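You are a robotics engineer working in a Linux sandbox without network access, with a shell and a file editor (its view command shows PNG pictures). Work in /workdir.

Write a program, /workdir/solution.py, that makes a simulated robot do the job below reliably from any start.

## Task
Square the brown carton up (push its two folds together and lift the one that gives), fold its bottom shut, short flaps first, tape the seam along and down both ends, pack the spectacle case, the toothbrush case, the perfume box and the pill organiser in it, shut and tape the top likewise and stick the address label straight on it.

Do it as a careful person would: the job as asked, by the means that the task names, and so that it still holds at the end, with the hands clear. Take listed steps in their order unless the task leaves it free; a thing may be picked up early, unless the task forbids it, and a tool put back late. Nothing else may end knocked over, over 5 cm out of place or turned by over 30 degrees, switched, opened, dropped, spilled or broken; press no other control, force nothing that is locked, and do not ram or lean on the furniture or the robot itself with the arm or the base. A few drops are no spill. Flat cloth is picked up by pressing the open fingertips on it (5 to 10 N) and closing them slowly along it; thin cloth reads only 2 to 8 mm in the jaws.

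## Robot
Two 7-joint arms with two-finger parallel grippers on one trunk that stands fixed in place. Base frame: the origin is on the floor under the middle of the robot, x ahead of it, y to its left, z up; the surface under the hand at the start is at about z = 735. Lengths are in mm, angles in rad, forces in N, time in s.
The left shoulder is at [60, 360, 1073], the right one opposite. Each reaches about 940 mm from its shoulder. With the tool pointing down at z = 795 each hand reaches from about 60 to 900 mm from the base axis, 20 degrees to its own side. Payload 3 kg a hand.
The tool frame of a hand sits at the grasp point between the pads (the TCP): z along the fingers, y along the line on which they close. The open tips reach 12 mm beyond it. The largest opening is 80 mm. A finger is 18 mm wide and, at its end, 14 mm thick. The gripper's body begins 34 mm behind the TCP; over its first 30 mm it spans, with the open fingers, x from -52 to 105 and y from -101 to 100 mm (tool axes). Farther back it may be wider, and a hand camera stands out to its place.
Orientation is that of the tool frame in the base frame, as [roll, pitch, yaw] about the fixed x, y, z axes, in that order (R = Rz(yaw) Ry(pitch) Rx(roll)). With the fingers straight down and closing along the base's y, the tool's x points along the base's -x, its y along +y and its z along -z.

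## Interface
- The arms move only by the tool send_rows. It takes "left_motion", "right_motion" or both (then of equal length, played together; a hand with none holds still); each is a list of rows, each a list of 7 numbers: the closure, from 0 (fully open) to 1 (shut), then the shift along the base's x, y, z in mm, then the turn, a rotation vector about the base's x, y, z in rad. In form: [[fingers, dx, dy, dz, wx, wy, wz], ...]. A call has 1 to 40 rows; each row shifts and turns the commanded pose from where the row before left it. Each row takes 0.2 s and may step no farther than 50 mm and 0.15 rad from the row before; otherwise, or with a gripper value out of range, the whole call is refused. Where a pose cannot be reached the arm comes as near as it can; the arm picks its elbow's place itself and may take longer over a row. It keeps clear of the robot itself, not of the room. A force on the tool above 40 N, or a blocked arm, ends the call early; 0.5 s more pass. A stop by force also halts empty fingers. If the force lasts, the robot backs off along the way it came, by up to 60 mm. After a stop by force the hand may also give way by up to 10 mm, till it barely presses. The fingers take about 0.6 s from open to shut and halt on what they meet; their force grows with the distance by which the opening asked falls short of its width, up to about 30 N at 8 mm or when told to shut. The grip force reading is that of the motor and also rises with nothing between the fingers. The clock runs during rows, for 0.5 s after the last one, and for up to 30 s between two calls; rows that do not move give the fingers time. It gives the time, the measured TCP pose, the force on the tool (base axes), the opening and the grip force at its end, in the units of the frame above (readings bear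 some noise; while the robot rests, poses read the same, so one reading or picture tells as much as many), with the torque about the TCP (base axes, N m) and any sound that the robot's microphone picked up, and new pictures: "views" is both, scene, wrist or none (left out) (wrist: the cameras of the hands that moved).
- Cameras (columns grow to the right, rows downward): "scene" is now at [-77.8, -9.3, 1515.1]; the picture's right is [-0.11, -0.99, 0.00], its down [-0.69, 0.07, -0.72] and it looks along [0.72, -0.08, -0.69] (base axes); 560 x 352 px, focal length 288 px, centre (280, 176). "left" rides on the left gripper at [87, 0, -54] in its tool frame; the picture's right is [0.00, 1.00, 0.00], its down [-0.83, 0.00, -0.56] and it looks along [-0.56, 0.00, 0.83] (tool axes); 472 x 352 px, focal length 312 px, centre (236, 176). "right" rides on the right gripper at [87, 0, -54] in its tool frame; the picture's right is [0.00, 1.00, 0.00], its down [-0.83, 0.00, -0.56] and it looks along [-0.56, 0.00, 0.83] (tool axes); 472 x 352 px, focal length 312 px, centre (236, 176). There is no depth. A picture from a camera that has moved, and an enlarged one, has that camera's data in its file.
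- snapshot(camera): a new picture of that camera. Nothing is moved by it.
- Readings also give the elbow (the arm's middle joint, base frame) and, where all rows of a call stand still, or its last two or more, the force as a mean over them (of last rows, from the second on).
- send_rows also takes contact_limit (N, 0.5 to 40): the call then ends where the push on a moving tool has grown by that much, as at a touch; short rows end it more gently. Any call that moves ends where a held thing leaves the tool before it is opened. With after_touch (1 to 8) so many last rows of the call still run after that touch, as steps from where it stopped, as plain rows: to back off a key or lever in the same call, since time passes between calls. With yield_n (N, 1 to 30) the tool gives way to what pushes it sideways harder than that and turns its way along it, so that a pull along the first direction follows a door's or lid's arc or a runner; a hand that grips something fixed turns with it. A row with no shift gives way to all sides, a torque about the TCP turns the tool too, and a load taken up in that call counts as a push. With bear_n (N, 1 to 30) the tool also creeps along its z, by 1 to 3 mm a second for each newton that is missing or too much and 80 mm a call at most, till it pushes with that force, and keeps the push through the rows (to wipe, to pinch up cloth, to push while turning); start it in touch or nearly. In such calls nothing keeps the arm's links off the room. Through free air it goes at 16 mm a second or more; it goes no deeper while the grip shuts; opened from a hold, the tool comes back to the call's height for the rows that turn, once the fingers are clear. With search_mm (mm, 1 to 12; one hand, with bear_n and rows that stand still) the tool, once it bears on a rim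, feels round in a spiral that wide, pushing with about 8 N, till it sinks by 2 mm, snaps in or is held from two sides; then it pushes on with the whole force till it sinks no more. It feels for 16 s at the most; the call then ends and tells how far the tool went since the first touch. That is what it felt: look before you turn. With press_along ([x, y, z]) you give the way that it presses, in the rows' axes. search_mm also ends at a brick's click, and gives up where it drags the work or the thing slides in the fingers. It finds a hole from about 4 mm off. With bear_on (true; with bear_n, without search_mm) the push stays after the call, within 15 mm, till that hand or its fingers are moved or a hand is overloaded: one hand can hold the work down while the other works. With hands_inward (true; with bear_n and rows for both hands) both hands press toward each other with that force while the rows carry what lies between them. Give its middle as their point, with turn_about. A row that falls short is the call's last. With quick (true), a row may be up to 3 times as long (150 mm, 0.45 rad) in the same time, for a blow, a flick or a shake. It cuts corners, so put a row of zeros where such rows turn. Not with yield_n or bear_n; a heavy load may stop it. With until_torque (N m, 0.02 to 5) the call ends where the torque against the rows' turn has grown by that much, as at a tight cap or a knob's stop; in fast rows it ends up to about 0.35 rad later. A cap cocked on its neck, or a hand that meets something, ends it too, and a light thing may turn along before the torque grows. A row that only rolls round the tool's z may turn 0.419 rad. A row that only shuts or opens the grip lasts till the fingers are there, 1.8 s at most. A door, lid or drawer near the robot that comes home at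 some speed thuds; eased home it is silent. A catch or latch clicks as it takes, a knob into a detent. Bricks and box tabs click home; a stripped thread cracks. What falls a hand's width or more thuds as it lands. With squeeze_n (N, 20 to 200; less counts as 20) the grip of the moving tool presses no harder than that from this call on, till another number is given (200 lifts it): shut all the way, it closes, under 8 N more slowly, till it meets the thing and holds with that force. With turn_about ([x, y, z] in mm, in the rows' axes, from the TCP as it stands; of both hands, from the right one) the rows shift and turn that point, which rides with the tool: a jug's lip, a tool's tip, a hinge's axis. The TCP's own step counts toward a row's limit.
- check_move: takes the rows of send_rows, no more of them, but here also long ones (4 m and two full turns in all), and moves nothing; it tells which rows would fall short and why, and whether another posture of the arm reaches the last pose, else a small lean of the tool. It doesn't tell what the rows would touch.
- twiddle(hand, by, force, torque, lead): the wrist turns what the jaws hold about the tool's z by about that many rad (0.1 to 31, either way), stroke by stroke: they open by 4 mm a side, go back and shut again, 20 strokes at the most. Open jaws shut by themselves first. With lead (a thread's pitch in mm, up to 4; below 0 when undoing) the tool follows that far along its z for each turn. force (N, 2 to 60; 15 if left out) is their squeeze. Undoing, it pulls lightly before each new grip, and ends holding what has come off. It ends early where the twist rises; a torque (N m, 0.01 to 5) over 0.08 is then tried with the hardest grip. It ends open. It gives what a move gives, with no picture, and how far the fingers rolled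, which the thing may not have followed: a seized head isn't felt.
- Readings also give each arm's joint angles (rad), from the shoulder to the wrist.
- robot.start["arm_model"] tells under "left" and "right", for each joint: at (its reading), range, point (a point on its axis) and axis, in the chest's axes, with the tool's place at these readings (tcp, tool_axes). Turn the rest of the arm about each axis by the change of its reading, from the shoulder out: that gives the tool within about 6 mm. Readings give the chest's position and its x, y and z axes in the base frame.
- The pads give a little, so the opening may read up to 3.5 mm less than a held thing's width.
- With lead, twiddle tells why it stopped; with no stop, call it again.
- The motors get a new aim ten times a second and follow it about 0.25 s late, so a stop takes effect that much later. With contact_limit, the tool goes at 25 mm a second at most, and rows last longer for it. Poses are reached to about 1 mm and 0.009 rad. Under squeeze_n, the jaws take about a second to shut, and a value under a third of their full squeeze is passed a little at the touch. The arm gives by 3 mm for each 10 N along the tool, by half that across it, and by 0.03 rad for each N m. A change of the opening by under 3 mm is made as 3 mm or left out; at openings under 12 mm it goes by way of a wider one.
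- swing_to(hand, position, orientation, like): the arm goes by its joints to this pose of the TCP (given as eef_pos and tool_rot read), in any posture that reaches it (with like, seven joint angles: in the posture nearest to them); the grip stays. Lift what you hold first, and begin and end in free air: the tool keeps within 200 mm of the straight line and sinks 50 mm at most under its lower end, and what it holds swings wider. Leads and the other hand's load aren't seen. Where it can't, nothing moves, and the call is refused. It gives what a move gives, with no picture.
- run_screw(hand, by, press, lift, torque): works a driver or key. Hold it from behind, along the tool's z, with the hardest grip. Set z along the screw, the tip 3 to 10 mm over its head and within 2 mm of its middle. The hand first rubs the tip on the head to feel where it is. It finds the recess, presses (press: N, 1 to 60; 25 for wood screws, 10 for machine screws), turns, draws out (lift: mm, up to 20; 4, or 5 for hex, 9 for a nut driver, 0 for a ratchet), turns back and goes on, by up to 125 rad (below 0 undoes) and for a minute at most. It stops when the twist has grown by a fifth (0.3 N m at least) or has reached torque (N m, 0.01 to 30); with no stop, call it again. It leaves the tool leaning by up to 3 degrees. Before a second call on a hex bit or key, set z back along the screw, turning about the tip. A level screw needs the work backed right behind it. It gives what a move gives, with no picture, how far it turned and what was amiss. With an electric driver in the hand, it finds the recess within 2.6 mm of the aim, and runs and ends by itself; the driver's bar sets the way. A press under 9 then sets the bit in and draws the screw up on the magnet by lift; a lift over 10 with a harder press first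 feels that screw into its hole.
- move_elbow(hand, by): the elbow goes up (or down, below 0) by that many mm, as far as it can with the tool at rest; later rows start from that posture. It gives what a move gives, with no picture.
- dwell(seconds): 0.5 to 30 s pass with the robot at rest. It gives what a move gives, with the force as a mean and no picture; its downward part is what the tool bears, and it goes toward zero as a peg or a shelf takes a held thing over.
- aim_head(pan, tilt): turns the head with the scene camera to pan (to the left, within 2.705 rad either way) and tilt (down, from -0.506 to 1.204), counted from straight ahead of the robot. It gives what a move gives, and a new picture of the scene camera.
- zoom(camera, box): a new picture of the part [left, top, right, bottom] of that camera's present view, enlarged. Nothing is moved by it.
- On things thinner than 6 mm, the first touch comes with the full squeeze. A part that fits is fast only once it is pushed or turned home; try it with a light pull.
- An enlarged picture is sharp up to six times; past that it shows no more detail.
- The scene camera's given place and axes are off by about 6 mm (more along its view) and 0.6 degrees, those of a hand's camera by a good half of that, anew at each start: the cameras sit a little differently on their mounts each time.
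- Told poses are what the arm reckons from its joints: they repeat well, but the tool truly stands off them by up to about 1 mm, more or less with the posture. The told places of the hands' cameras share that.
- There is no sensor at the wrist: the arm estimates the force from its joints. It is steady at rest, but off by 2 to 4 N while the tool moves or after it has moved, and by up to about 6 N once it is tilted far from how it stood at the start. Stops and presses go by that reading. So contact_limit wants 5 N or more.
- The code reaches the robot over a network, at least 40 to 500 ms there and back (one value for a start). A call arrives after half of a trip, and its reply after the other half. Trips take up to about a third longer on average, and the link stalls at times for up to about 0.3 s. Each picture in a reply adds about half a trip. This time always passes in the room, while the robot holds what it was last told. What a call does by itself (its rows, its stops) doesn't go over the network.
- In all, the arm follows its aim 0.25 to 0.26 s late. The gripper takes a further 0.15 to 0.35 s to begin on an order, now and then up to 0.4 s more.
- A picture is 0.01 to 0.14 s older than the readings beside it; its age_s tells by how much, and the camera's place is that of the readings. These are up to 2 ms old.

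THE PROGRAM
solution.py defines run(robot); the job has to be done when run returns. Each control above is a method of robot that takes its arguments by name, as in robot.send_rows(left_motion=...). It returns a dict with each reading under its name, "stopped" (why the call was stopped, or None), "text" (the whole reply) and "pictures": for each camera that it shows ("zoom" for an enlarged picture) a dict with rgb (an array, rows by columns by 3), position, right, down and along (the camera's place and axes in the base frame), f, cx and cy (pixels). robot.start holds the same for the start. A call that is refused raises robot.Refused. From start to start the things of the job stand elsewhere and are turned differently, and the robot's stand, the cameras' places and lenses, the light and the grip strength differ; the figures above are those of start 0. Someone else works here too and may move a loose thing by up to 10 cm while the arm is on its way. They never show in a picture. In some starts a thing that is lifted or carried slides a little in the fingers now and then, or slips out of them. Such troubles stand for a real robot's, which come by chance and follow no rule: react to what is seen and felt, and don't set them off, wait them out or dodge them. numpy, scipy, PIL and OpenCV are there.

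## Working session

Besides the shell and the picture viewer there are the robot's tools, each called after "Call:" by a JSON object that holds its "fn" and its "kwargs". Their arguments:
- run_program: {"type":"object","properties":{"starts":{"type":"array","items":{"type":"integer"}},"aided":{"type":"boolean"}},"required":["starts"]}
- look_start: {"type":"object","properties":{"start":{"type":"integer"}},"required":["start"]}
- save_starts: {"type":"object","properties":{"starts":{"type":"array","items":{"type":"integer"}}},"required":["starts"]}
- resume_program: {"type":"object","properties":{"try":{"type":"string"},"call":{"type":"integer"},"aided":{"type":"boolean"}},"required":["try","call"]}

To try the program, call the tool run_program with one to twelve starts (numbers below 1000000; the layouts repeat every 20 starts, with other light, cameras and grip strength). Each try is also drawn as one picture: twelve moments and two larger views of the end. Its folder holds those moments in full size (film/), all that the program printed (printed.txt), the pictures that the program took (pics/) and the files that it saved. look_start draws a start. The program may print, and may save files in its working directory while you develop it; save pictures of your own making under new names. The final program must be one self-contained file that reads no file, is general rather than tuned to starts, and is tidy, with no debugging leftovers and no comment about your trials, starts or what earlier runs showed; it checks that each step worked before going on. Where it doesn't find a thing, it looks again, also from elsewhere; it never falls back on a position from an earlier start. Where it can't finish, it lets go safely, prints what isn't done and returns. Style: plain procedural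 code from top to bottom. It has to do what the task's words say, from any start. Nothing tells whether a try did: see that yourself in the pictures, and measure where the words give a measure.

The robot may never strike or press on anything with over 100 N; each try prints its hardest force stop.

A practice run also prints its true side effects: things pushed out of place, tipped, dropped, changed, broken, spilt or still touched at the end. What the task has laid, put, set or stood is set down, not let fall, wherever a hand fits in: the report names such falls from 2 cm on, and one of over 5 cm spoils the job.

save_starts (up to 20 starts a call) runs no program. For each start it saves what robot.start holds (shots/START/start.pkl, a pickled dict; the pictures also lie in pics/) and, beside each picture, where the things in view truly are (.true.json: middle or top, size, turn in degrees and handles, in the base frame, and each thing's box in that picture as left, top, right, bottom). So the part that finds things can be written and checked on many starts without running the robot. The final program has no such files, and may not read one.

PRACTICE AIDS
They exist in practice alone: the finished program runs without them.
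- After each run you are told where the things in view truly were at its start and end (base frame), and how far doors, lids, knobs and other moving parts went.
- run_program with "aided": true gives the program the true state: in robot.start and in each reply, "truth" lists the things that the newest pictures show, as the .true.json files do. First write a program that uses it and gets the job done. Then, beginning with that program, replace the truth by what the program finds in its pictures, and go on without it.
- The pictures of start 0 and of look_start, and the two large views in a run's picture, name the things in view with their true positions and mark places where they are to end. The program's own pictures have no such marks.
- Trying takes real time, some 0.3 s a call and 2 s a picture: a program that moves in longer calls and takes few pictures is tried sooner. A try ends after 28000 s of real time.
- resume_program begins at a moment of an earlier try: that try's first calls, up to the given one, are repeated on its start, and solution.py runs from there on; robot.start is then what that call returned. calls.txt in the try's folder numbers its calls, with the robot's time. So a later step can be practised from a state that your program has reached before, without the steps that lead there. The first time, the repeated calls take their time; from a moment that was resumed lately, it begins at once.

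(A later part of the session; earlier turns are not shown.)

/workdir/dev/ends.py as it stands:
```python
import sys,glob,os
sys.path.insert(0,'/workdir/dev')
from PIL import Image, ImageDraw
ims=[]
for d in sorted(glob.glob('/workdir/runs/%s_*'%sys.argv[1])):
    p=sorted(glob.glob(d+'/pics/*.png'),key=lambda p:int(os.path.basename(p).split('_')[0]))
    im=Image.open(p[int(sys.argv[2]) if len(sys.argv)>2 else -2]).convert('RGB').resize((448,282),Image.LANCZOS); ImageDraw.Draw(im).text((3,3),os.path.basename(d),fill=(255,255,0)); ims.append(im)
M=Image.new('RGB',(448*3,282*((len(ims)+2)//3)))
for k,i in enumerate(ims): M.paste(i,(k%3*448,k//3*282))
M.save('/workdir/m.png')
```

View /workdir/m.png

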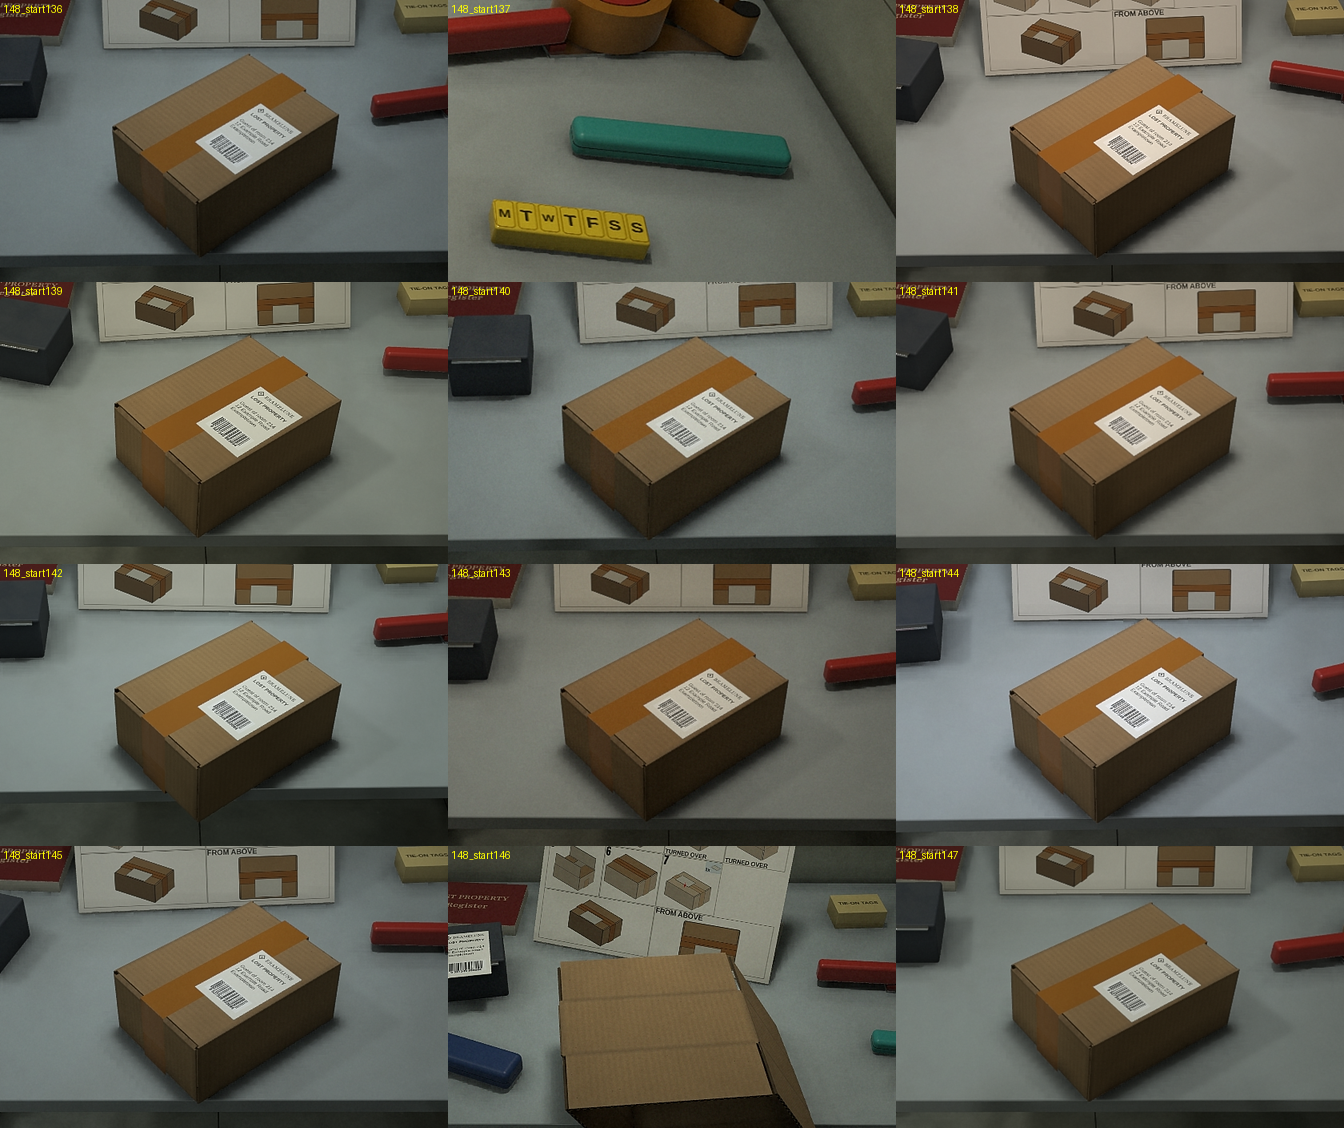

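Call:
{"fn": "run_program", "kwargs": {"starts": [148,149,150,151,152,153,154,155,156,157,158,159]}}

```text
start 148: the program ran to its end; ended at 1063 s after 553 calls; force stops 0; side effects: none; picture: runs/158_start148/film.png
truly, at the start (base frame, mm): brown carton middle [750.0, -22.0, 737.0], turned -89.0 degrees; spectacle case middle [754.0, 335.0, 752.0], turned -20.0 degrees; brown carton inside top [706.0, -23.0, 823.0], turned -89.0 degrees; toothbrush case middle [756.0, -414.0, 748.0], turned -89.0 degrees; perfume box middle [745.0, 177.0, 753.0], turned -102.0 degrees; pill organiser middle [652.0, -378.0, 746.0], turned -102.0 degrees; address label middle [908.0, 299.0, 810.0], turned -73.0 degrees; brown carton back bottom flap middle [660.0, -194.0, 747.0], turned to 0.0 degrees (shut 90.0, open 0.0); brown carton right bottom flap middle [665.0, -229.0, 740.0], turned to -0.0 degrees (shut 90.0, open 0.0); brown carton front bottom flap middle [656.0, -24.0, 737.0], turned to 0.0 degrees (shut 90.0, open 0.0); brown carton back wall middle [754.0, -191.0, 747.0], turned to 178.0 degrees (shut 90.0, open 0.0); brown carton left bottom flap middle [659.0, 11.0, 744.0], turned to 0.0 degrees (shut 90.0, open 0.0); label feeder middle [933.0, 307.0, 772.0], turned -73.0 degrees; brown carton left wall middle [749.0, 13.0, 744.0], turned to 2.0 degrees (shut 90.0, open 0.0)
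truly, at the end (base frame, mm): brown carton middle [757.0, -29.0, 787.0], turned -53.0 degrees; address label middle [647.0, -107.0, 840.0], turned -143.0 degrees
truly, parts that move: brown carton back bottom flap turns from 90 (shut) to 0 (open) degrees: 0 at the start, -0.2 to 90.3 on the way, 90 at the end; brown carton right bottom flap turns from 90 (shut) to 0 (open) degrees: -0 at the start, -0 to 93 on the way, 89.7 at the end; brown carton front bottom flap turns from 90 (shut) to 0 (open) degrees: 0 at the start, -1.4 to 90.3 on the way, 90 at the end; brown carton back wall turns from 90 (shut) to 0 (open) degrees: 178 at the start, 50.7 to 178 on the way, 90.1 at the end; brown carton left bottom flap turns from 90 (shut) to 0 (open) degrees: 0 at the start, 0 to 99 on the way, 89.7 at the end; brown carton left wall turns from 90 (shut) to 0 (open) degrees: 2 at the start, 2 to 129.3 on the way, 89.9 at the end; brown carton left top flap turns from 90 (shut) to 0 (open) degrees: 0 at the start, 0 to 94.8 on the way, 89.9 at the end; brown carton front top flap turns from 90 (shut) to 0 (open) degrees: 0 at the start, -69.3 to 90.3 on the way, 90.2 at the end
The carton is packed, taped and labelled.

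start 149: the program ran to its end; ended at 1058 s after 492 calls; force stops 0; side effects: none; picture: runs/158_start149/film.png
truly, at the start (base frame, mm): brown carton middle [737.0, 53.0, 737.0], turned -90.0 degrees; spectacle case middle [595.0, 297.0, 752.0], turned -89.0 degrees; brown carton inside top [692.0, 53.0, 823.0], turned -90.0 degrees; toothbrush case middle [692.0, -372.0, 748.0], turned -92.0 degrees; perfume box middle [735.0, 301.0, 753.0], turned 102.0 degrees; pill organiser middle [617.0, -357.0, 746.0], turned -93.0 degrees; address label middle [837.0, 313.0, 810.0], turned -90.0 degrees; brown carton back bottom flap middle [643.0, -117.0, 747.0], turned to 0.0 degrees (shut 90.0, open 0.0); brown carton back wall middle [737.0, -117.0, 747.0], turned to 178.0 degrees (shut 90.0, open 0.0); brown carton left bottom flap middle [647.0, 88.0, 744.0], turned to 0.0 degrees (shut 90.0, open 0.0); brown carton front bottom flap middle [643.0, 53.0, 737.0], turned to 0.0 degrees (shut 90.0, open 0.0); brown carton back top flap middle [831.0, -117.0, 747.0], turned to 0.0 degrees (shut 90.0, open 0.0); label feeder middle [863.0, 313.0, 772.0], turned -90.0 degrees; brown carton left wall middle [737.0, 88.0, 744.0], turned to 2.0 degrees (shut 90.0, open 0.0)
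truly, at the end (base frame, mm): brown carton middle [755.0, 31.0, 787.0], turned -50.0 degrees; address label middle [652.0, -52.0, 840.0], turned -140.0 degrees
truly, parts that move: brown carton back bottom flap turns from 90 (shut) to 0 (open) degrees: 0 at the start, -1.2 to 90.3 on the way, 90 at the end; brown carton back wall turns from 90 (shut) to 0 (open) degrees: 178 at the start, 51 to 178 on the way, 90.2 at the end; brown carton left bottom flap turns from 90 (shut) to 0 (open) degrees: 0 at the start, 0 to 98.2 on the way, 89.7 at the end; brown carton front bottom flap turns from 90 (shut) to 0 (open) degrees: 0 at the start, -1.5 to 90.3 on the way, 90 at the end; brown carton back top flap turns from 90 (shut) to 0 (open) degrees: 0 at the start, -70.4 to 90.3 on the way, 90.1 at the end; brown carton left wall turns from 90 (shut) to 0 (open) degrees: 2 at the start, 2 to 129 on the way, 89.8 at the end; brown carton left top flap turns from 90 (shut) to 0 (open) degrees: 0 at the start, 0 to 96.9 on the way, 89.9 at the end; brown carton front top flap turns from 90 (shut) to 0 (open) degrees: 0 at the start, -72 to 90.3 on the way, 90.1 at the end
The carton is packed, taped and labelled.

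start 150: the program ran to its end; ended at 1058 s after 560 calls; force stops 0; side effects: none; picture: runs/158_start150/film.png
truly, at the start (base frame, mm): brown carton middle [691.0, -17.0, 737.0], turned -85.0 degrees; spectacle case middle [685.0, 354.0, 752.0], turned 160.0 degrees; brown carton inside top [647.0, -21.0, 823.0], turned -85.0 degrees; toothbrush case middle [740.0, -427.0, 748.0], turned -84.0 degrees; perfume box middle [740.0, 189.0, 753.0], turned 49.0 degrees; pill organiser middle [671.0, -442.0, 746.0], turned -92.0 degrees; address label middle [901.0, 306.0, 810.0], turned -96.0 degrees; brown carton back bottom flap middle [611.0, -194.0, 747.0], turned to 0.0 degrees (shut 90.0, open 0.0); brown carton back wall middle [705.0, -187.0, 747.0], turned to 178.0 degrees (shut 90.0, open 0.0); brown carton left wall middle [688.0, 18.0, 744.0], turned to 2.0 degrees (shut 90.0, open 0.0); brown carton left bottom flap middle [598.0, 10.0, 744.0], turned to 0.0 degrees (shut 90.0, open 0.0); brown carton back top flap middle [798.0, -179.0, 747.0], turned to 0.0 degrees (shut 90.0, open 0.0); brown carton left top flap middle [778.0, 25.0, 744.0], turned to 0.0 degrees (shut 90.0, open 0.0); brown carton front bottom flap middle [597.0, -25.0, 737.0], turned to 0.0 degrees (shut 90.0, open 0.0); brown carton front top flap middle [784.0, -10.0, 737.0], turned to 0.0 degrees (shut 90.0, open 0.0); label feeder middle [927.0, 304.0, 772.0], turned -96.0 degrees
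truly, at the end (base frame, mm): brown carton middle [755.0, -29.0, 787.0], turned -54.0 degrees; address label middle [650.0, -108.0, 840.0], turned -143.0 degrees
truly, parts that move: brown carton back bottom flap turns from 90 (shut) to 0 (open) degrees: 0 at the start, -0.2 to 90.3 on the way, 90 at the end; brown carton back wall turns from 90 (shut) to 0 (open) degrees: 178 at the start, 51 to 178 on the way, 90.3 at the end; brown carton left wall turns from 90 (shut) to 0 (open) degrees: 2 at the start, 2 to 129 on the way, 89.7 at the end; brown carton left bottom flap turns from 90 (shut) to 0 (open) degrees: 0 at the start, 0 to 99.1 on the way, 89.7 at the end; brown carton back top flap turns from 90 (shut) to 0 (open) degrees: 0 at the start, -71.2 to 90.3 on the way, 90.2 at the end; brown carton left top flap turns from 90 (shut) to 0 (open) degrees: 0 at the start, -0.1 to 94.4 on the way, 89.9 at the end; brown carton front bottom flap turns from 90 (shut) to 0 (open) degrees: 0 at the start, -1.4 to 90.3 on the way, 90 at the end; brown carton front top flap turns from 90 (shut) to 0 (open) degrees: 0 at the start, -69.3 to 90.3 on the way, 90.2 at the end
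Trying again, because the fingers missed the spectacle case
The carton is packed, taped and labelled.

start 151: the program ran to its end; ended at 1084 s after 586 calls; force stops 0; side effects: none; picture: runs/158_start151/film.png
truly, at the start (base frame, mm): spectacle case middle [734.0, 364.0, 752.0], turned 178.0 degrees; brown carton inside top [637.0, 49.0, 823.0], turned -87.0 degrees; toothbrush case middle [699.0, -358.0, 748.0], turned -94.0 degrees; perfume box middle [700.0, 249.0, 753.0], turned -137.0 degrees; pill organiser middle [641.0, -369.0, 746.0], turned -93.0 degrees; address label middle [870.0, 265.0, 810.0], turned -78.0 degrees; brown carton back bottom flap middle [597.0, -124.0, 747.0], turned to 0.0 degrees (shut 90.0, open 0.0); brown carton back wall middle [691.0, -118.0, 747.0], turned to 178.0 degrees (shut 90.0, open 0.0); brown carton back top flap middle [785.0, -113.0, 747.0], turned to 0.0 degrees (shut 90.0, open 0.0); brown carton front bottom flap middle [588.0, 46.0, 737.0], turned to 0.0 degrees (shut 90.0, open 0.0); red tape gun middle [817.0, -394.0, 764.0], turned -89.0 degrees; brown carton left bottom flap middle [589.0, 81.0, 744.0], turned to 0.0 degrees (shut 90.0, open 0.0)
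truly, at the end (base frame, mm): brown carton middle [754.0, 28.0, 787.0], turned -51.0 degrees; address label middle [654.0, -55.0, 840.0], turned -141.0 degrees
truly, parts that move: brown carton back bottom flap turns from 90 (shut) to 0 (open) degrees: 0 at the start, -0.7 to 90.3 on the way, 90 at the end; brown carton back wall turns from 90 (shut) to 0 (open) degrees: 178 at the start, 50.8 to 178 on the way, 90.2 at the end; brown carton back top flap turns from 90 (shut) to 0 (open) degrees: 0 at the start, -70.3 to 90.3 on the way, 90.2 at the end; brown carton front bottom flap turns from 90 (shut) to 0 (open) degrees: 0 at the start, -1.2 to 90.3 on the way, 90 at the end; brown carton left bottom flap turns from 90 (shut) to 0 (open) degrees: 0 at the start, 0 to 98.6 on the way, 89.7 at the end; brown carton left top flap turns from 90 (shut) to 0 (open) degrees: 0 at the start, -0.1 to 96.2 on the way, 89.9 at the end; brown carton left wall turns from 90 (shut) to 0 (open) degrees: 2 at the start, 2 to 129.2 on the way, 89.8 at the end; brown carton front top flap turns from 90 (shut) to 0 (open) degrees: 0 at the start, -71 to 90.3 on the way, 90.2 at the end
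Trying again, because a move was stopped: stopped in row 1 (right hand): the held thing left the tool; the commanded pose is now the measured one
Trying again, because a swing was stopped: stopped (right hand): the held thing left the tool; the commanded pose is now the measured one
Trying again, because a move was stopped: stopped in row 5 (right hand): the arm was blocked (forearm on something outside); the commanded pose is now the measured one
While letting go, the wall leaves the right arm no room
While letting go, the wall leaves the right arm no room
The carton is packed, taped and labelled.

start 152: the program ran to its end; ended at 1284 s after 661 calls; force stops 0; side effects: none; picture: runs/158_start152/film.png
truly, at the start (base frame, mm): brown carton middle [739.0, 56.0, 737.0], turned -95.0 degrees; spectacle case middle [617.0, 334.0, 752.0], turned 74.0 degrees; brown carton inside top [695.0, 61.0, 823.0], turned -95.0 degrees; toothbrush case middle [646.0, -363.0, 748.0], turned -89.0 degrees; perfume box middle [715.0, 367.0, 753.0], turned 70.0 degrees; pill organiser middle [583.0, -393.0, 746.0], turned -78.0 degrees; address label middle [808.0, 271.0, 810.0], turned -99.0 degrees; brown carton back bottom flap middle [629.0, -104.0, 747.0], turned to 0.0 degrees (shut 90.0, open 0.0); brown carton back wall middle [723.0, -113.0, 747.0], turned to 178.0 degrees (shut 90.0, open 0.0); brown carton left bottom flap middle [653.0, 100.0, 744.0], turned to 0.0 degrees (shut 90.0, open 0.0); brown carton front bottom flap middle [646.0, 65.0, 737.0], turned to 0.0 degrees (shut 90.0, open 0.0); brown carton back top flap middle [816.0, -122.0, 747.0], turned to 0.0 degrees (shut 90.0, open 0.0); brown carton left wall middle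 [742.0, 91.0, 744.0], turned to 2.0 degrees (shut 90.0, open 0.0); label feeder middle [834.0, 267.0, 772.0], turned -99.0 degrees
truly, at the end (base frame, mm): brown carton middle [737.0, -4.0, 787.0], turned -53.0 degrees; address label middle [633.0, -86.0, 840.0], turned -143.0 degrees
truly, parts that move: brown carton back bottom flap turns from 90 (shut) to 0 (open) degrees: 0 at the start, -0.8 to 90.3 on the way, 90 at the end; brown carton back wall turns from 90 (shut) to 0 (open) degrees: 178 at the start, 60.8 to 178 on the way, 90.2 at the end; brown carton left bottom flap turns from 90 (shut) to 0 (open) degrees: 0 at the start, 0 to 96.9 on the way, 89.7 at the end; brown carton front bottom flap turns from 90 (shut) to 0 (open) degrees: 0 at the start, -1.1 to 90.3 on the way, 90 at the end; brown carton back top flap turns from 90 (shut) to 0 (open) degrees: 0 at the start, -70.6 to 90.3 on the way, 90.1 at the end; brown carton left wall turns from 90 (shut) to 0 (open) degrees: 2 at the start, 2 to 119.2 on the way, 89.8 at the end; brown carton left top flap turns from 90 (shut) to 0 (open) degrees: 0 at the start, -0.2 to 95.5 on the way, 89.9 at the end; brown carton front top flap turns from 90 (shut) to 0 (open) degrees: 0 at the start, -69.3 to 90.3 on the way, 90.1 at the end
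Trying again, because a move was stopped: stopped in row 6 (right hand): the held thing left the tool; the commanded pose is now the measured one
Trying again, because a move was stopped: stopped in row 5 (right hand): the held thing left the tool; the commanded pose is now the measured one
Trying again, because a swing was stopped: stopped (right hand): the held thing left the tool; the commanded pose is now the measured one
Trying again, because something was in the way of the fingers
Leaving the tape gun for later, because something was in the way of the fingers
Trying again, because something was in the way of the fingers
Stopping, because something was in the way of the fingers
Not done: put the tape gun back

start 153: the program ran to its end; ended at 1042 s after 526 calls; force stops 0; side effects: none; picture: runs/158_start153/film.png
truly, at the start (base frame, mm): spectacle case middle [622.0, 113.0, 752.0], turned -88.0 degrees; brown carton inside top [692.0, -147.0, 823.0], turned -90.0 degrees; toothbrush case middle [694.0, -624.0, 748.0], turned -83.0 degrees; perfume box middle [723.0, 136.0, 753.0], turned 121.0 degrees; pill organiser middle [632.0, -601.0, 746.0], turned 93.0 degrees; address label middle [837.0, 113.0, 810.0], turned -90.0 degrees; brown carton back bottom flap middle [643.0, -317.0, 747.0], turned to 0.0 degrees (shut 90.0, open 0.0); brown carton back wall middle [737.0, -317.0, 747.0], turned to 178.0 degrees (shut 90.0, open 0.0); brown carton back top flap middle [831.0, -317.0, 747.0], turned to 0.0 degrees (shut 90.0, open 0.0); brown carton front bottom flap middle [643.0, -147.0, 737.0], turned to 0.0 degrees (shut 90.0, open 0.0); brown carton left bottom flap middle [647.0, -112.0, 744.0], turned to 0.0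 degrees (shut 90.0, open 0.0)
truly, at the end (base frame, mm): brown carton middle [751.0, -51.0, 787.0], turned -56.0 degrees; address label middle [640.0, -122.0, 840.0], turned -146.0 degrees
truly, parts that move: brown carton back bottom flap turns from 90 (shut) to 0 (open) degrees: 0 at the start, -1.8 to 90.3 on the way, 90 at the end; brown carton back wall turns from 90 (shut) to 0 (open) degrees: 178 at the start, 78.8 to 178 on the way, 90.2 at the end; brown carton back top flap turns from 90 (shut) to 0 (open) degrees: 0 at the start, -69.7 to 90.3 on the way, 90.2 at the end; brown carton front bottom flap turns from 90 (shut) to 0 (open) degrees: 0 at the start, -1.5 to 90.3 on the way, 90 at the end; brown carton left bottom flap turns from 90 (shut) to 0 (open) degrees: 0 at the start, 0 to 96.9 on the way, 89.7 at the end; brown carton left wall turns from 90 (shut) to 0 (open) degrees: 2 at the start, 2 to 101.2 on the way, 89.8 at the end; brown carton left top flap turns from 90 (shut) to 0 (open) degrees: 0 at the start, 0 to 95.3 on the way, 89.9 at the end; brown carton front top flap turns from 90 (shut) to 0 (open) degrees: 0 at the start, -66.7 to 90.3 on the way, 90.2 at the end
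The carton is packed, taped and labelled.

start 154: the program ran to its end; ended at 972 s after 495 calls; force stops 0; side effects: none; picture: runs/158_start154/film.png
truly, at the start (base frame, mm): brown carton middle [713.0, -28.0, 737.0], turned -93.0 degrees; spectacle case middle [615.0, 276.0, 752.0], turned 95.0 degrees; brown carton inside top [668.0, -26.0, 823.0], turned -93.0 degrees; toothbrush case middle [673.0, -465.0, 748.0], turned -82.0 degrees; perfume box middle [703.0, 228.0, 753.0], turned -72.0 degrees; pill organiser middle [591.0, -396.0, 746.0], turned 77.0 degrees; address label middle [814.0, 200.0, 810.0], turned -93.0 degrees; brown carton back bottom flap middle [611.0, -193.0, 747.0], turned to 0.0 degrees (shut 90.0, open 0.0); brown carton right bottom flap middle [613.0, -228.0, 740.0], turned to -0.0 degrees (shut 90.0, open 0.0); brown carton left bottom flap middle [625.0, 12.0, 744.0], turned to 0.0 degrees (shut 90.0, open 0.0); brown carton left wall middle [714.0, 7.0, 744.0], turned to 2.0 degrees (shut 90.0, open 0.0); brown carton front bottom flap middle [619.0, -23.0, 737.0], turned to 0.0 degrees (shut 90.0, open 0.0); label feeder middle [840.0, 199.0, 772.0], turned -93.0 degrees; brown carton back wall middle [705.0, -197.0, 747.0], turned to 178.0 degrees (shut 90.0, open 0.0); brown carton left top flap middle [804.0, 3.0, 744.0], turned to 0.0 degrees (shut 90.0, open 0.0); brown carton front top flap middle [806.0, -32.0, 737.0], turned to 0.0 degrees (shut 90.0, open 0.0)
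truly, at the end (base frame, mm): brown carton middle [730.0, -53.0, 787.0], turned -56.0 degrees; address label middle [620.0, -128.0, 840.0], turned -145.0 degrees
truly, parts that move: brown carton back bottom flap turns from 90 (shut) to 0 (open) degrees: 0 at the start, -0.3 to 90.3 on the way, 90 at the end; brown carton right bottom flap turns from 90 (shut) to 0 (open) degrees: -0 at the start, -0 to 93 on the way, 89.7 at the end; brown carton left bottom flap turns from 90 (shut) to 0 (open) degrees: 0 at the start, 0 to 98.6 on the way, 89.7 at the end; brown carton left wall turns from 90 (shut) to 0 (open) degrees: 2 at the start, 2 to 129.3 on the way, 89.8 at the end; brown carton front bottom flap turns from 90 (shut) to 0 (open) degrees: 0 at the start, -1.4 to 90.3 on the way, 90 at the end; brown carton back wall turns from 90 (shut) to 0 (open) degrees: 178 at the start, 50.7 to 178 on the way, 90.2 at the end; brown carton left top flap turns from 90 (shut) to 0 (open) degrees: 0 at the start, 0 to 97 on the way, 89.9 at the end; brown carton front top flap turns from 90 (shut) to 0 (open) degrees: 0 at the start, -70.6 to 90.3 on the way, 90.2 at the end
The carton is packed, taped and labelled.

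start 155: the program ran to its end; ended at 1063 s after 546 calls; force stops 0; side effects: none; picture: runs/158_start155/film.png
truly, at the start (base frame, mm): brown carton middle [744.0, -39.0, 737.0], turned -85.0 degrees; spectacle case middle [770.0, 271.0, 752.0], turned 172.0 degrees; brown carton inside top [699.0, -43.0, 823.0], turned -85.0 degrees; toothbrush case middle [809.0, -458.0, 748.0], turned -89.0 degrees; perfume box middle [840.0, 164.0, 753.0], turned 66.0 degrees; pill organiser middle [714.0, -547.0, 746.0], turned -65.0 degrees; address label middle [947.0, 223.0, 810.0], turned -72.0 degrees; brown carton back bottom flap middle [665.0, -216.0, 747.0], turned to 0.0 degrees (shut 90.0, open 0.0); brown carton back wall middle [759.0, -208.0, 747.0], turned to 178.0 degrees (shut 90.0, open 0.0); brown carton front bottom flap middle [650.0, -47.0, 737.0], turned to 0.0 degrees (shut 90.0, open 0.0); brown carton left bottom flap middle [651.0, -12.0, 744.0], turned to 0.0 degrees (shut 90.0, open 0.0); brown carton left wall middle [741.0, -4.0, 744.0], turned to 2.0 degrees (shut 90.0, open 0.0)
truly, at the end (base frame, mm): brown carton middle [789.0, -15.0, 787.0], turned -53.0 degrees; address label middle [684.0, -96.0, 840.0], turned -142.0 degrees
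truly, parts that move: brown carton back bottom flap turns from 90 (shut) to 0 (open) degrees: 0 at the start, -2.3 to 90.3 on the way, 90 at the end; brown carton back wall turns from 90 (shut) to 0 (open) degrees: 178 at the start, 51.1 to 178 on the way, 90.2 at the end; brown carton front bottom flap turns from 90 (shut) to 0 (open) degrees: 0 at the start, -1.4 to 90.3 on the way, 90 at the end; brown carton left bottom flap turns from 90 (shut) to 0 (open) degrees: 0 at the start, 0 to 97.7 on the way, 89.7 at the end; brown carton left wall turns from 90 (shut) to 0 (open) degrees: 2 at the start, 2 to 128.9 on the way, 89.8 at the end; brown carton left top flap turns from 90 (shut) to 0 (open) degrees: 0 at the start, 0 to 95.7 on the way, 89.9 at the end; brown carton front top flap turns from 90 (shut) to 0 (open) degrees: 0 at the start, -69.9 to 90.3 on the way, 90.2 at the end; brown carton back top flap turns from 90 (shut) to 0 (open) degrees: 0 at the start, -70.1 to 90.3 on the way, 90.2 at the end
The carton is packed, taped and labelled.

start 156: the program ran to its end; ended at 995 s after 489 calls; force stops 0; side effects: none; picture: runs/158_start156/film.png
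truly, at the start (base frame, mm): brown carton middle [737.0, 53.0, 737.0], turned -90.0 degrees; spectacle case middle [622.0, 313.0, 752.0], turned -88.0 degrees; brown carton inside top [692.0, 53.0, 823.0], turned -90.0 degrees; toothbrush case middle [692.0, -372.0, 748.0], turned -92.0 degrees; perfume box middle [729.0, 304.0, 753.0], turned 129.0 degrees; pill organiser middle [603.0, -428.0, 746.0], turned 126.0 degrees; address label middle [837.0, 313.0, 810.0], turned -90.0 degrees; brown carton left bottom flap middle [647.0, 88.0, 744.0], turned to 0.0 degrees (shut 90.0, open 0.0); brown carton back bottom flap middle [643.0, -117.0, 747.0], turned to 0.0 degrees (shut 90.0, open 0.0); brown carton front bottom flap middle [643.0, 53.0, 737.0], turned to 0.0 degrees (shut 90.0, open 0.0); brown carton left wall middle [737.0, 88.0, 744.0], turned to 2.0 degrees (shut 90.0, open 0.0); brown carton back wall middle [737.0, -117.0, 747.0], turned to 178.0 degrees (shut 90.0, open 0.0); label feeder middle [863.0, 313.0, 772.0], turned -90.0 degrees; brown carton left top flap middle [827.0, 88.0, 744.0], turned to 0.0 degrees (shut 90.0, open 0.0)
truly, at the end (base frame, mm): brown carton middle [755.0, 27.0, 787.0], turned -51.0 degrees; address label middle [650.0, -55.0, 840.0], turned -141.0 degrees
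truly, parts that move: brown carton left bottom flap turns from 90 (shut) to 0 (open) degrees: 0 at the start, 0 to 96.7 on the way, 89.7 at the end; brown carton back bottom flap turns from 90 (shut) to 0 (open) degrees: 0 at the start, 0 to 90.3 on the way, 90 at the end; brown carton front bottom flap turns from 90 (shut) to 0 (open) degrees: 0 at the start, -1.5 to 90.3 on the way, 90 at the end; brown carton left wall turns from 90 (shut) to 0 (open) degrees: 2 at the start, 2 to 129 on the way, 89.8 at the end; brown carton back wall turns from 90 (shut) to 0 (open) degrees: 178 at the start, 51 to 178 on the way, 90.2 at the end; brown carton left top flap turns from 90 (shut) to 0 (open) degrees: 0 at the start, -0.2 to 95.3 on the way, 89.9 at the end; brown carton front top flap turns from 90 (shut) to 0 (open) degrees: 0 at the start, -67 to 90.3 on the way, 90.2 at the end; brown carton back top flap turns from 90 (shut) to 0 (open) degrees: 0 at the start, -71.8 to 90.3 on the way, 90.2 at the end
The carton is packed, taped and labelled.

start 157: the program ran to its end; ended at 1016 s after 512 calls; force stops 0; side effects: none; picture: runs/158_start157/film.png
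truly, at the start (base frame, mm): brown carton middle [671.0, 37.0, 737.0], turned -75.0 degrees; spectacle case middle [600.0, 315.0, 752.0], turned -87.0 degrees; brown carton inside top [628.0, 25.0, 823.0], turned -75.0 degrees; toothbrush case middle [694.0, -362.0, 748.0], turned -98.0 degrees; perfume box middle [745.0, 358.0, 753.0], turned -38.0 degrees; pill organiser middle [601.0, -351.0, 746.0], turned -98.0 degrees; address label middle [886.0, 332.0, 810.0], turned -92.0 degrees; brown carton back bottom flap middle [623.0, -151.0, 747.0], turned to 0.0 degrees (shut 90.0, open 0.0); brown carton back wall middle [714.0, -128.0, 747.0], turned to 178.0 degrees (shut 90.0, open 0.0); brown carton left wall middle [662.0, 71.0, 744.0], turned to 2.0 degrees (shut 90.0, open 0.0); brown carton left bottom flap middle [575.0, 48.0, 744.0], turned to 0.0 degrees (shut 90.0, open 0.0); brown carton left top flap middle [749.0, 94.0, 744.0], turned to 0.0 degrees (shut 90.0, open 0.0); brown carton front bottom flap middle [580.0, 13.0, 737.0], turned to 0.0 degrees (shut 90.0, open 0.0); brown carton front top flap middle [762.0, 61.0, 737.0], turned to 0.0 degrees (shut 90.0, open 0.0); brown carton back top flap middle [805.0, -104.0, 747.0], turned to 0.0 degrees (shut 90.0, open 0.0); label feeder middle [912.0, 331.0, 772.0], turned -92.0 degrees
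truly, at the end (base frame, mm): brown carton middle [755.0, 18.0, 787.0], turned -50.0 degrees; address label middle [654.0, -66.0, 840.0], turned -140.0 degrees
truly, parts that move: brown carton back bottom flap turns from 90 (shut) to 0 (open) degrees: 0 at the start, -0.5 to 90.3 on the way, 90 at the end; brown carton back wall turns from 90 (shut) to 0 (open) degrees: 178 at the start, 50.1 to 178 on the way, 90.2 at the end; brown carton left wall turns from 90 (shut) to 0 (open) degrees: 2 at the start, 2 to 129.9 on the way, 89.8 at the end; brown carton left bottom flap turns from 90 (shut) to 0 (open) degrees: 0 at the start, 0 to 98.1 on the way, 89.7 at the end; brown carton left top flap turns from 90 (shut) to 0 (open) degrees: 0 at the start, 0 to 95.2 on the way, 89.9 at the end; brown carton front bottom flap turns from 90 (shut) to 0 (open) degrees: 0 at the start, -1.5 to 90.3 on the way, 90 at the end; brown carton front top flap turns from 90 (shut) to 0 (open) degrees: 0 at the start, -70.3 to 90.3 on the way, 90.2 at the end; brown carton back top flap turns from 90 (shut) to 0 (open) degrees: 0 at the start, -70.3 to 90.3 on the way, 90.2 at the end
The carton is packed, taped and labelled.

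start 158: the program ran to its end; ended at 1027 s after 521 calls; force stops 0; side effects: none; picture: runs/158_start158/film.png
truly, at the start (base frame, mm): brown carton middle [684.0, 21.0, 737.0], turned -76.0 degrees; spectacle case middle [659.0, 221.0, 752.0], turned -175.0 degrees; brown carton inside top [640.0, 10.0, 823.0], turned -76.0 degrees; toothbrush case middle [705.0, -421.0, 748.0], turned 69.0 degrees; perfume box middle [638.0, 381.0, 753.0], turned 96.0 degrees; pill organiser middle [597.0, -389.0, 746.0], turned -77.0 degrees; address label middle [840.0, 323.0, 810.0], turned -104.0 degrees; brown carton back bottom flap middle [635.0, -167.0, 747.0], turned to 0.0 degrees (shut 90.0, open 0.0); brown carton back wall middle [726.0, -143.0, 747.0], turned to 178.0 degrees (shut 90.0, open 0.0); brown carton left bottom flap middle [588.0, 33.0, 744.0], turned to 0.0 degrees (shut 90.0, open 0.0); brown carton left wall middle [675.0, 55.0, 744.0], turned to 2.0 degrees (shut 90.0, open 0.0); brown carton front bottom flap middle [593.0, -2.0, 737.0], turned to 0.0 degrees (shut 90.0, open 0.0); brown carton left top flap middle [762.0, 77.0, 744.0], turned to 0.0 degrees (shut 90.0, open 0.0); brown carton back top flap middle [817.0, -120.0, 747.0], turned to 0.0 degrees (shut 90.0, open 0.0); brown carton front top flap middle [775.0, 44.0, 737.0], turned to 0.0 degrees (shut 90.0, open 0.0); label feeder middle [865.0, 317.0, 772.0], turned -104.0 degrees
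truly, at the end (base frame, mm): brown carton middle [755.0, 16.0, 787.0], turned -50.0 degrees; address label middle [656.0, -69.0, 840.0], turned -140.0 degrees
truly, parts that move: brown carton back bottom flap turns from 90 (shut) to 0 (open) degrees: 0 at the start, -0.5 to 90.3 on the way, 90 at the end; brown carton back wall turns from 90 (shut) to 0 (open) degrees: 178 at the start, 50 to 178 on the way, 90.2 at the end; brown carton left bottom flap turns from 90 (shut) to 0 (open) degrees: 0 at the start, 0 to 97.2 on the way, 89.7 at the end; brown carton left wall turns from 90 (shut) to 0 (open) degrees: 2 at the start, 2 to 130 on the way, 89.8 at the end; brown carton front bottom flap turns from 90 (shut) to 0 (open) degrees: 0 at the start, -1.4 to 90.3 on the way, 90 at the end; brown carton left top flap turns from 90 (shut) to 0 (open) degrees: 0 at the start, 0 to 96.1 on the way, 89.9 at the end; brown carton back top flap turns from 90 (shut) to 0 (open) degrees: 0 at the start, -69.6 to 90.3 on the way, 90.2 at the end; brown carton front top flap turns from 90 (shut) to 0 (open) degrees: 0 at the start, -70.2 to 90.3 on the way, 90.2 at the end
The carton is packed, taped and labelled.

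start 159: the program ran to its end; ended at 1059 s after 551 calls; force stops 0; side effects: none; picture: runs/158_start159/film.png
truly, at the start (base frame, mm): brown carton middle [722.0, -76.0, 737.0], turned -96.0 degrees; spectacle case middle [617.0, 146.0, 752.0], turned -92.0 degrees; brown carton inside top [678.0, -71.0, 823.0], turned -96.0 degrees; toothbrush case middle [732.0, -461.0, 748.0], turned -107.0 degrees; perfume box middle [752.0, 290.0, 753.0], turned -64.0 degrees; pill organiser middle [619.0, -421.0, 746.0], turned 76.0 degrees; address label middle [878.0, 208.0, 810.0], turned -106.0 degrees; brown carton back bottom flap middle [612.0, -235.0, 747.0], turned to 0.0 degrees (shut 90.0, open 0.0); brown carton back wall middle [705.0, -245.0, 747.0], turned to 178.0 degrees (shut 90.0, open 0.0); brown carton front bottom flap middle [629.0, -66.0, 737.0], turned to 0.0 degrees (shut 90.0, open 0.0); brown carton left bottom flap middle [637.0, -32.0, 744.0], turned to 0.0 degrees (shut 90.0, open 0.0); brown carton back top flap middle [799.0, -254.0, 747.0], turned to 0.0 degrees (shut 90.0, open 0.0); brown carton left wall middle [726.0, -41.0, 744.0], turned to 2.0 degrees (shut 90.0, open 0.0); label feeder middle [903.0, 201.0, 772.0], turned -106.0 degrees; brown carton left top flap middle [815.0, -50.0, 744.0], turned to 0.0 degrees (shut 90.0, open 0.0)
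truly, at the end (base frame, mm): brown carton middle [756.0, -46.0, 787.0], turned -54.0 degrees; address label middle [652.0, -121.0, 840.0], turned -144.0 degrees
truly, parts that move: brown carton back bottom flap turns from 90 (shut) to 0 (open) degrees: 0 at the start, -0.2 to 90.3 on the way, 90 at the end; brown carton back wall turns from 90 (shut) to 0 (open) degrees: 178 at the start, 50.8 to 178 on the way, 90.3 at the end; brown carton front bottom flap turns from 90 (shut) to 0 (open) degrees: 0 at the start, -1.4 to 90.3 on the way, 90 at the end; brown carton left bottom flap turns from 90 (shut) to 0 (open) degrees: 0 at the start, 0 to 97.7 on the way, 89.7 at the end; brown carton back top flap turns from 90 (shut) to 0 (open) degrees: 0 at the start, -71 to 90.3 on the way, 90.2 at the end; brown carton left wall turns from 90 (shut) to 0 (open) degrees: 2 at the start, 2 to 129.2 on the way, 89.7 at the end; brown carton left top flap turns from 90 (shut) to 0 (open) degrees: 0 at the start, 0 to 95.2 on the way, 89.9 at the end; brown carton front top flap turns from 90 (shut) to 0 (open) degrees: 0 at the start, -70.1 to 90.3 on the way, 90.2 at the end
Trying again, because something was in the way of the fingers
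The carton is packed, taped and labelled.
```

```bash
cd /workdir && cp solution.py /tmp/solution_158.py && cp -r src /tmp/src_c19 && python3 dev/ends.py 158 && cp m.png /tmp/ends158.png && ls runs | tail -15 && wc solution.py
```

```text
157_start69
157_start96
157_start98
158_start148
158_start149
158_start150
158_start151
158_start152
158_start153
158_start154
158_start155
158_start156
158_start157
158_start158
158_start159
 1924 12383 90579 solution.py
```

View /workdir/m.png

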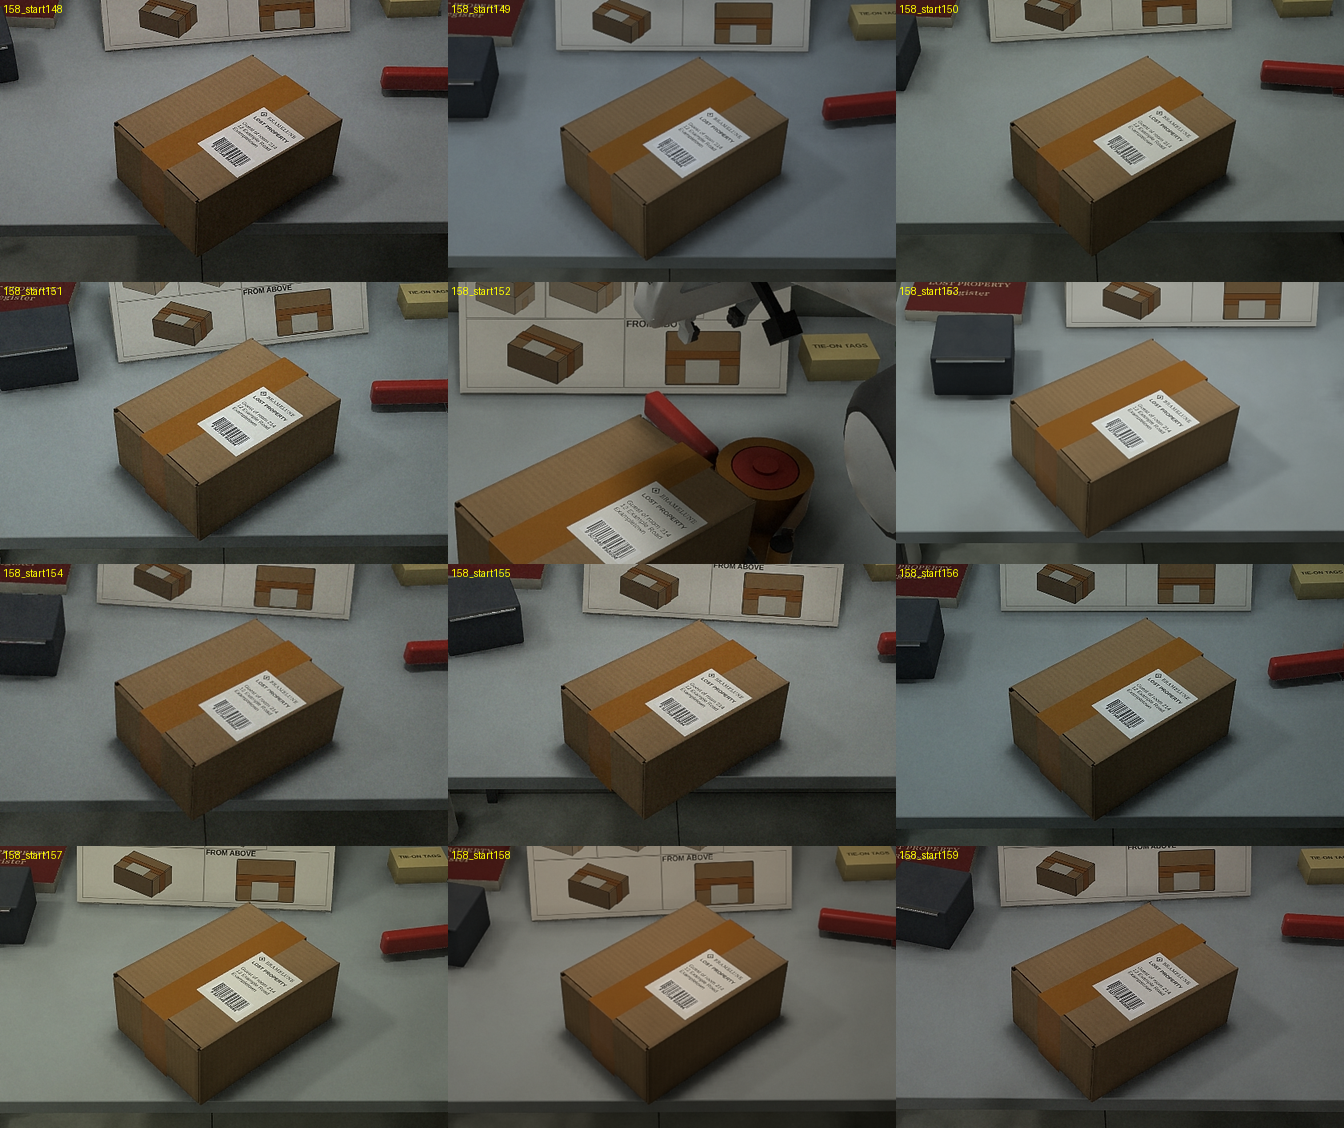

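```bash
cd /workdir && cat dev/ends.py dev/inside.py; ls runs/158_start152; cat runs/158_start152/printed.txt; cat runs/158_start151/printed.txt
```

```text
import sys,glob,os
sys.path.insert(0,'/workdir/dev')
from PIL import Image, ImageDraw
ims=[]
for d in sorted(glob.glob('/workdir/runs/%s_*'%sys.argv[1])):
    p=sorted(glob.glob(d+'/pics/*.png'),key=lambda p:int(os.path.basename(p).split('_')[0]))
    im=Image.open(p[int(sys.argv[2]) if len(sys.argv)>2 else -2]).convert('RGB').resize((448,282),Image.LANCZOS); ImageDraw.Draw(im).text((3,3),os.path.basename(d),fill=(255,255,0)); ims.append(im)
M=Image.new('RGB',(448*3,282*((len(ims)+2)//3)))
for k,i in enumerate(ims): M.paste(i,(k%3*448,k//3*282))
M.save('/workdir/m.png')
import sys,glob,os
from PIL import Image, ImageDraw
ims=[]
for d in sorted(glob.glob('/workdir/runs/%s_*'%sys.argv[1])):
    p=sorted(glob.glob(d+'/pics/*.png'),key=lambda p:int(os.path.basename(p).split('_')[0]))
    k=[os.path.basename(x).split('_')[1][:-4] for x in p]
    # last (zoom, zoom, left, right) = check of the top's tape; the last lone hand picture before the top's folding = contents
    t=[i for i in range(len(k)-3) if k[i:i+4]==['zoom','zoom','left','right']]
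    lone=[i for i in range(t[0]+4,t[-1]) if k[i]!='zoom' and k[i-1]==k[i] and k[i+1]=='zoom' and k[i-2]=='zoom' and k[i+2]=='zoom' and k[i+3]=='zoom']
    lone=[i for i in lone if i>t[-2]] if len(t)>1 else lone
    for i in ((lone or [0])[0],t[-1]+2):
        im=Image.open(p[i]).convert('RGB').resize((236,176),Image.LANCZOS); ImageDraw.Draw(im).text((3,3),os.path.basename(d),fill=(255,255,0)); ims.append(im)
    print(os.path.basename(d),len(t),end='; ')
M=Image.new('RGB',(236*6,176*((len(ims)+5)//6)))
for k,i in enumerate(ims): M.paste(i,(k%6*236,k//6*176))
M.save('/workdir/m.png')
calls.txt
film
film.png
pics
printed.txt
solution.py
Trying again, because a move was stopped: stopped in row 6 (right hand): the held thing left the tool; the commanded pose is now the measured one
Trying again, because a move was stopped: stopped in row 5 (right hand): the held thing left the tool; the commanded pose is now the measured one
Trying again, because a swing was stopped: stopped (right hand): the held thing left the tool; the commanded pose is now the measured one
Trying again, because something was in the way of the fingers
Leaving the tape gun for later, because something was in the way of the fingers
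Trying again, because something was in the way of the fingers
Stopping, because something was in the way of the fingers
Not done: put the tape gun back
Trying again, because a move was stopped: stopped in row 1 (right hand): the held thing left the tool; the commanded pose is now the measured one
Trying again, because a swing was stopped: stopped (right hand): the held thing left the tool; the commanded pose is now the measured one
Trying again, because a move was stopped: stopped in row 5 (right hand): the arm was blocked (forearm on something outside); the commanded pose is now the measured one
While letting go, the wall leaves the right arm no room
While letting go, the wall leaves the right arm no room
The carton is packed, taped and labelled.
```

```bash
cd /workdir && python3 dev/inside.py 158
```

```text
158_start148 2; 158_start149 3; 158_start150 2; 158_start151 3; 158_start152 3; 158_start153 2; 158_start154 3; 158_start155 2; 158_start156 3; 158_start157 2; 158_start158 3; 158_start159 2; 
```

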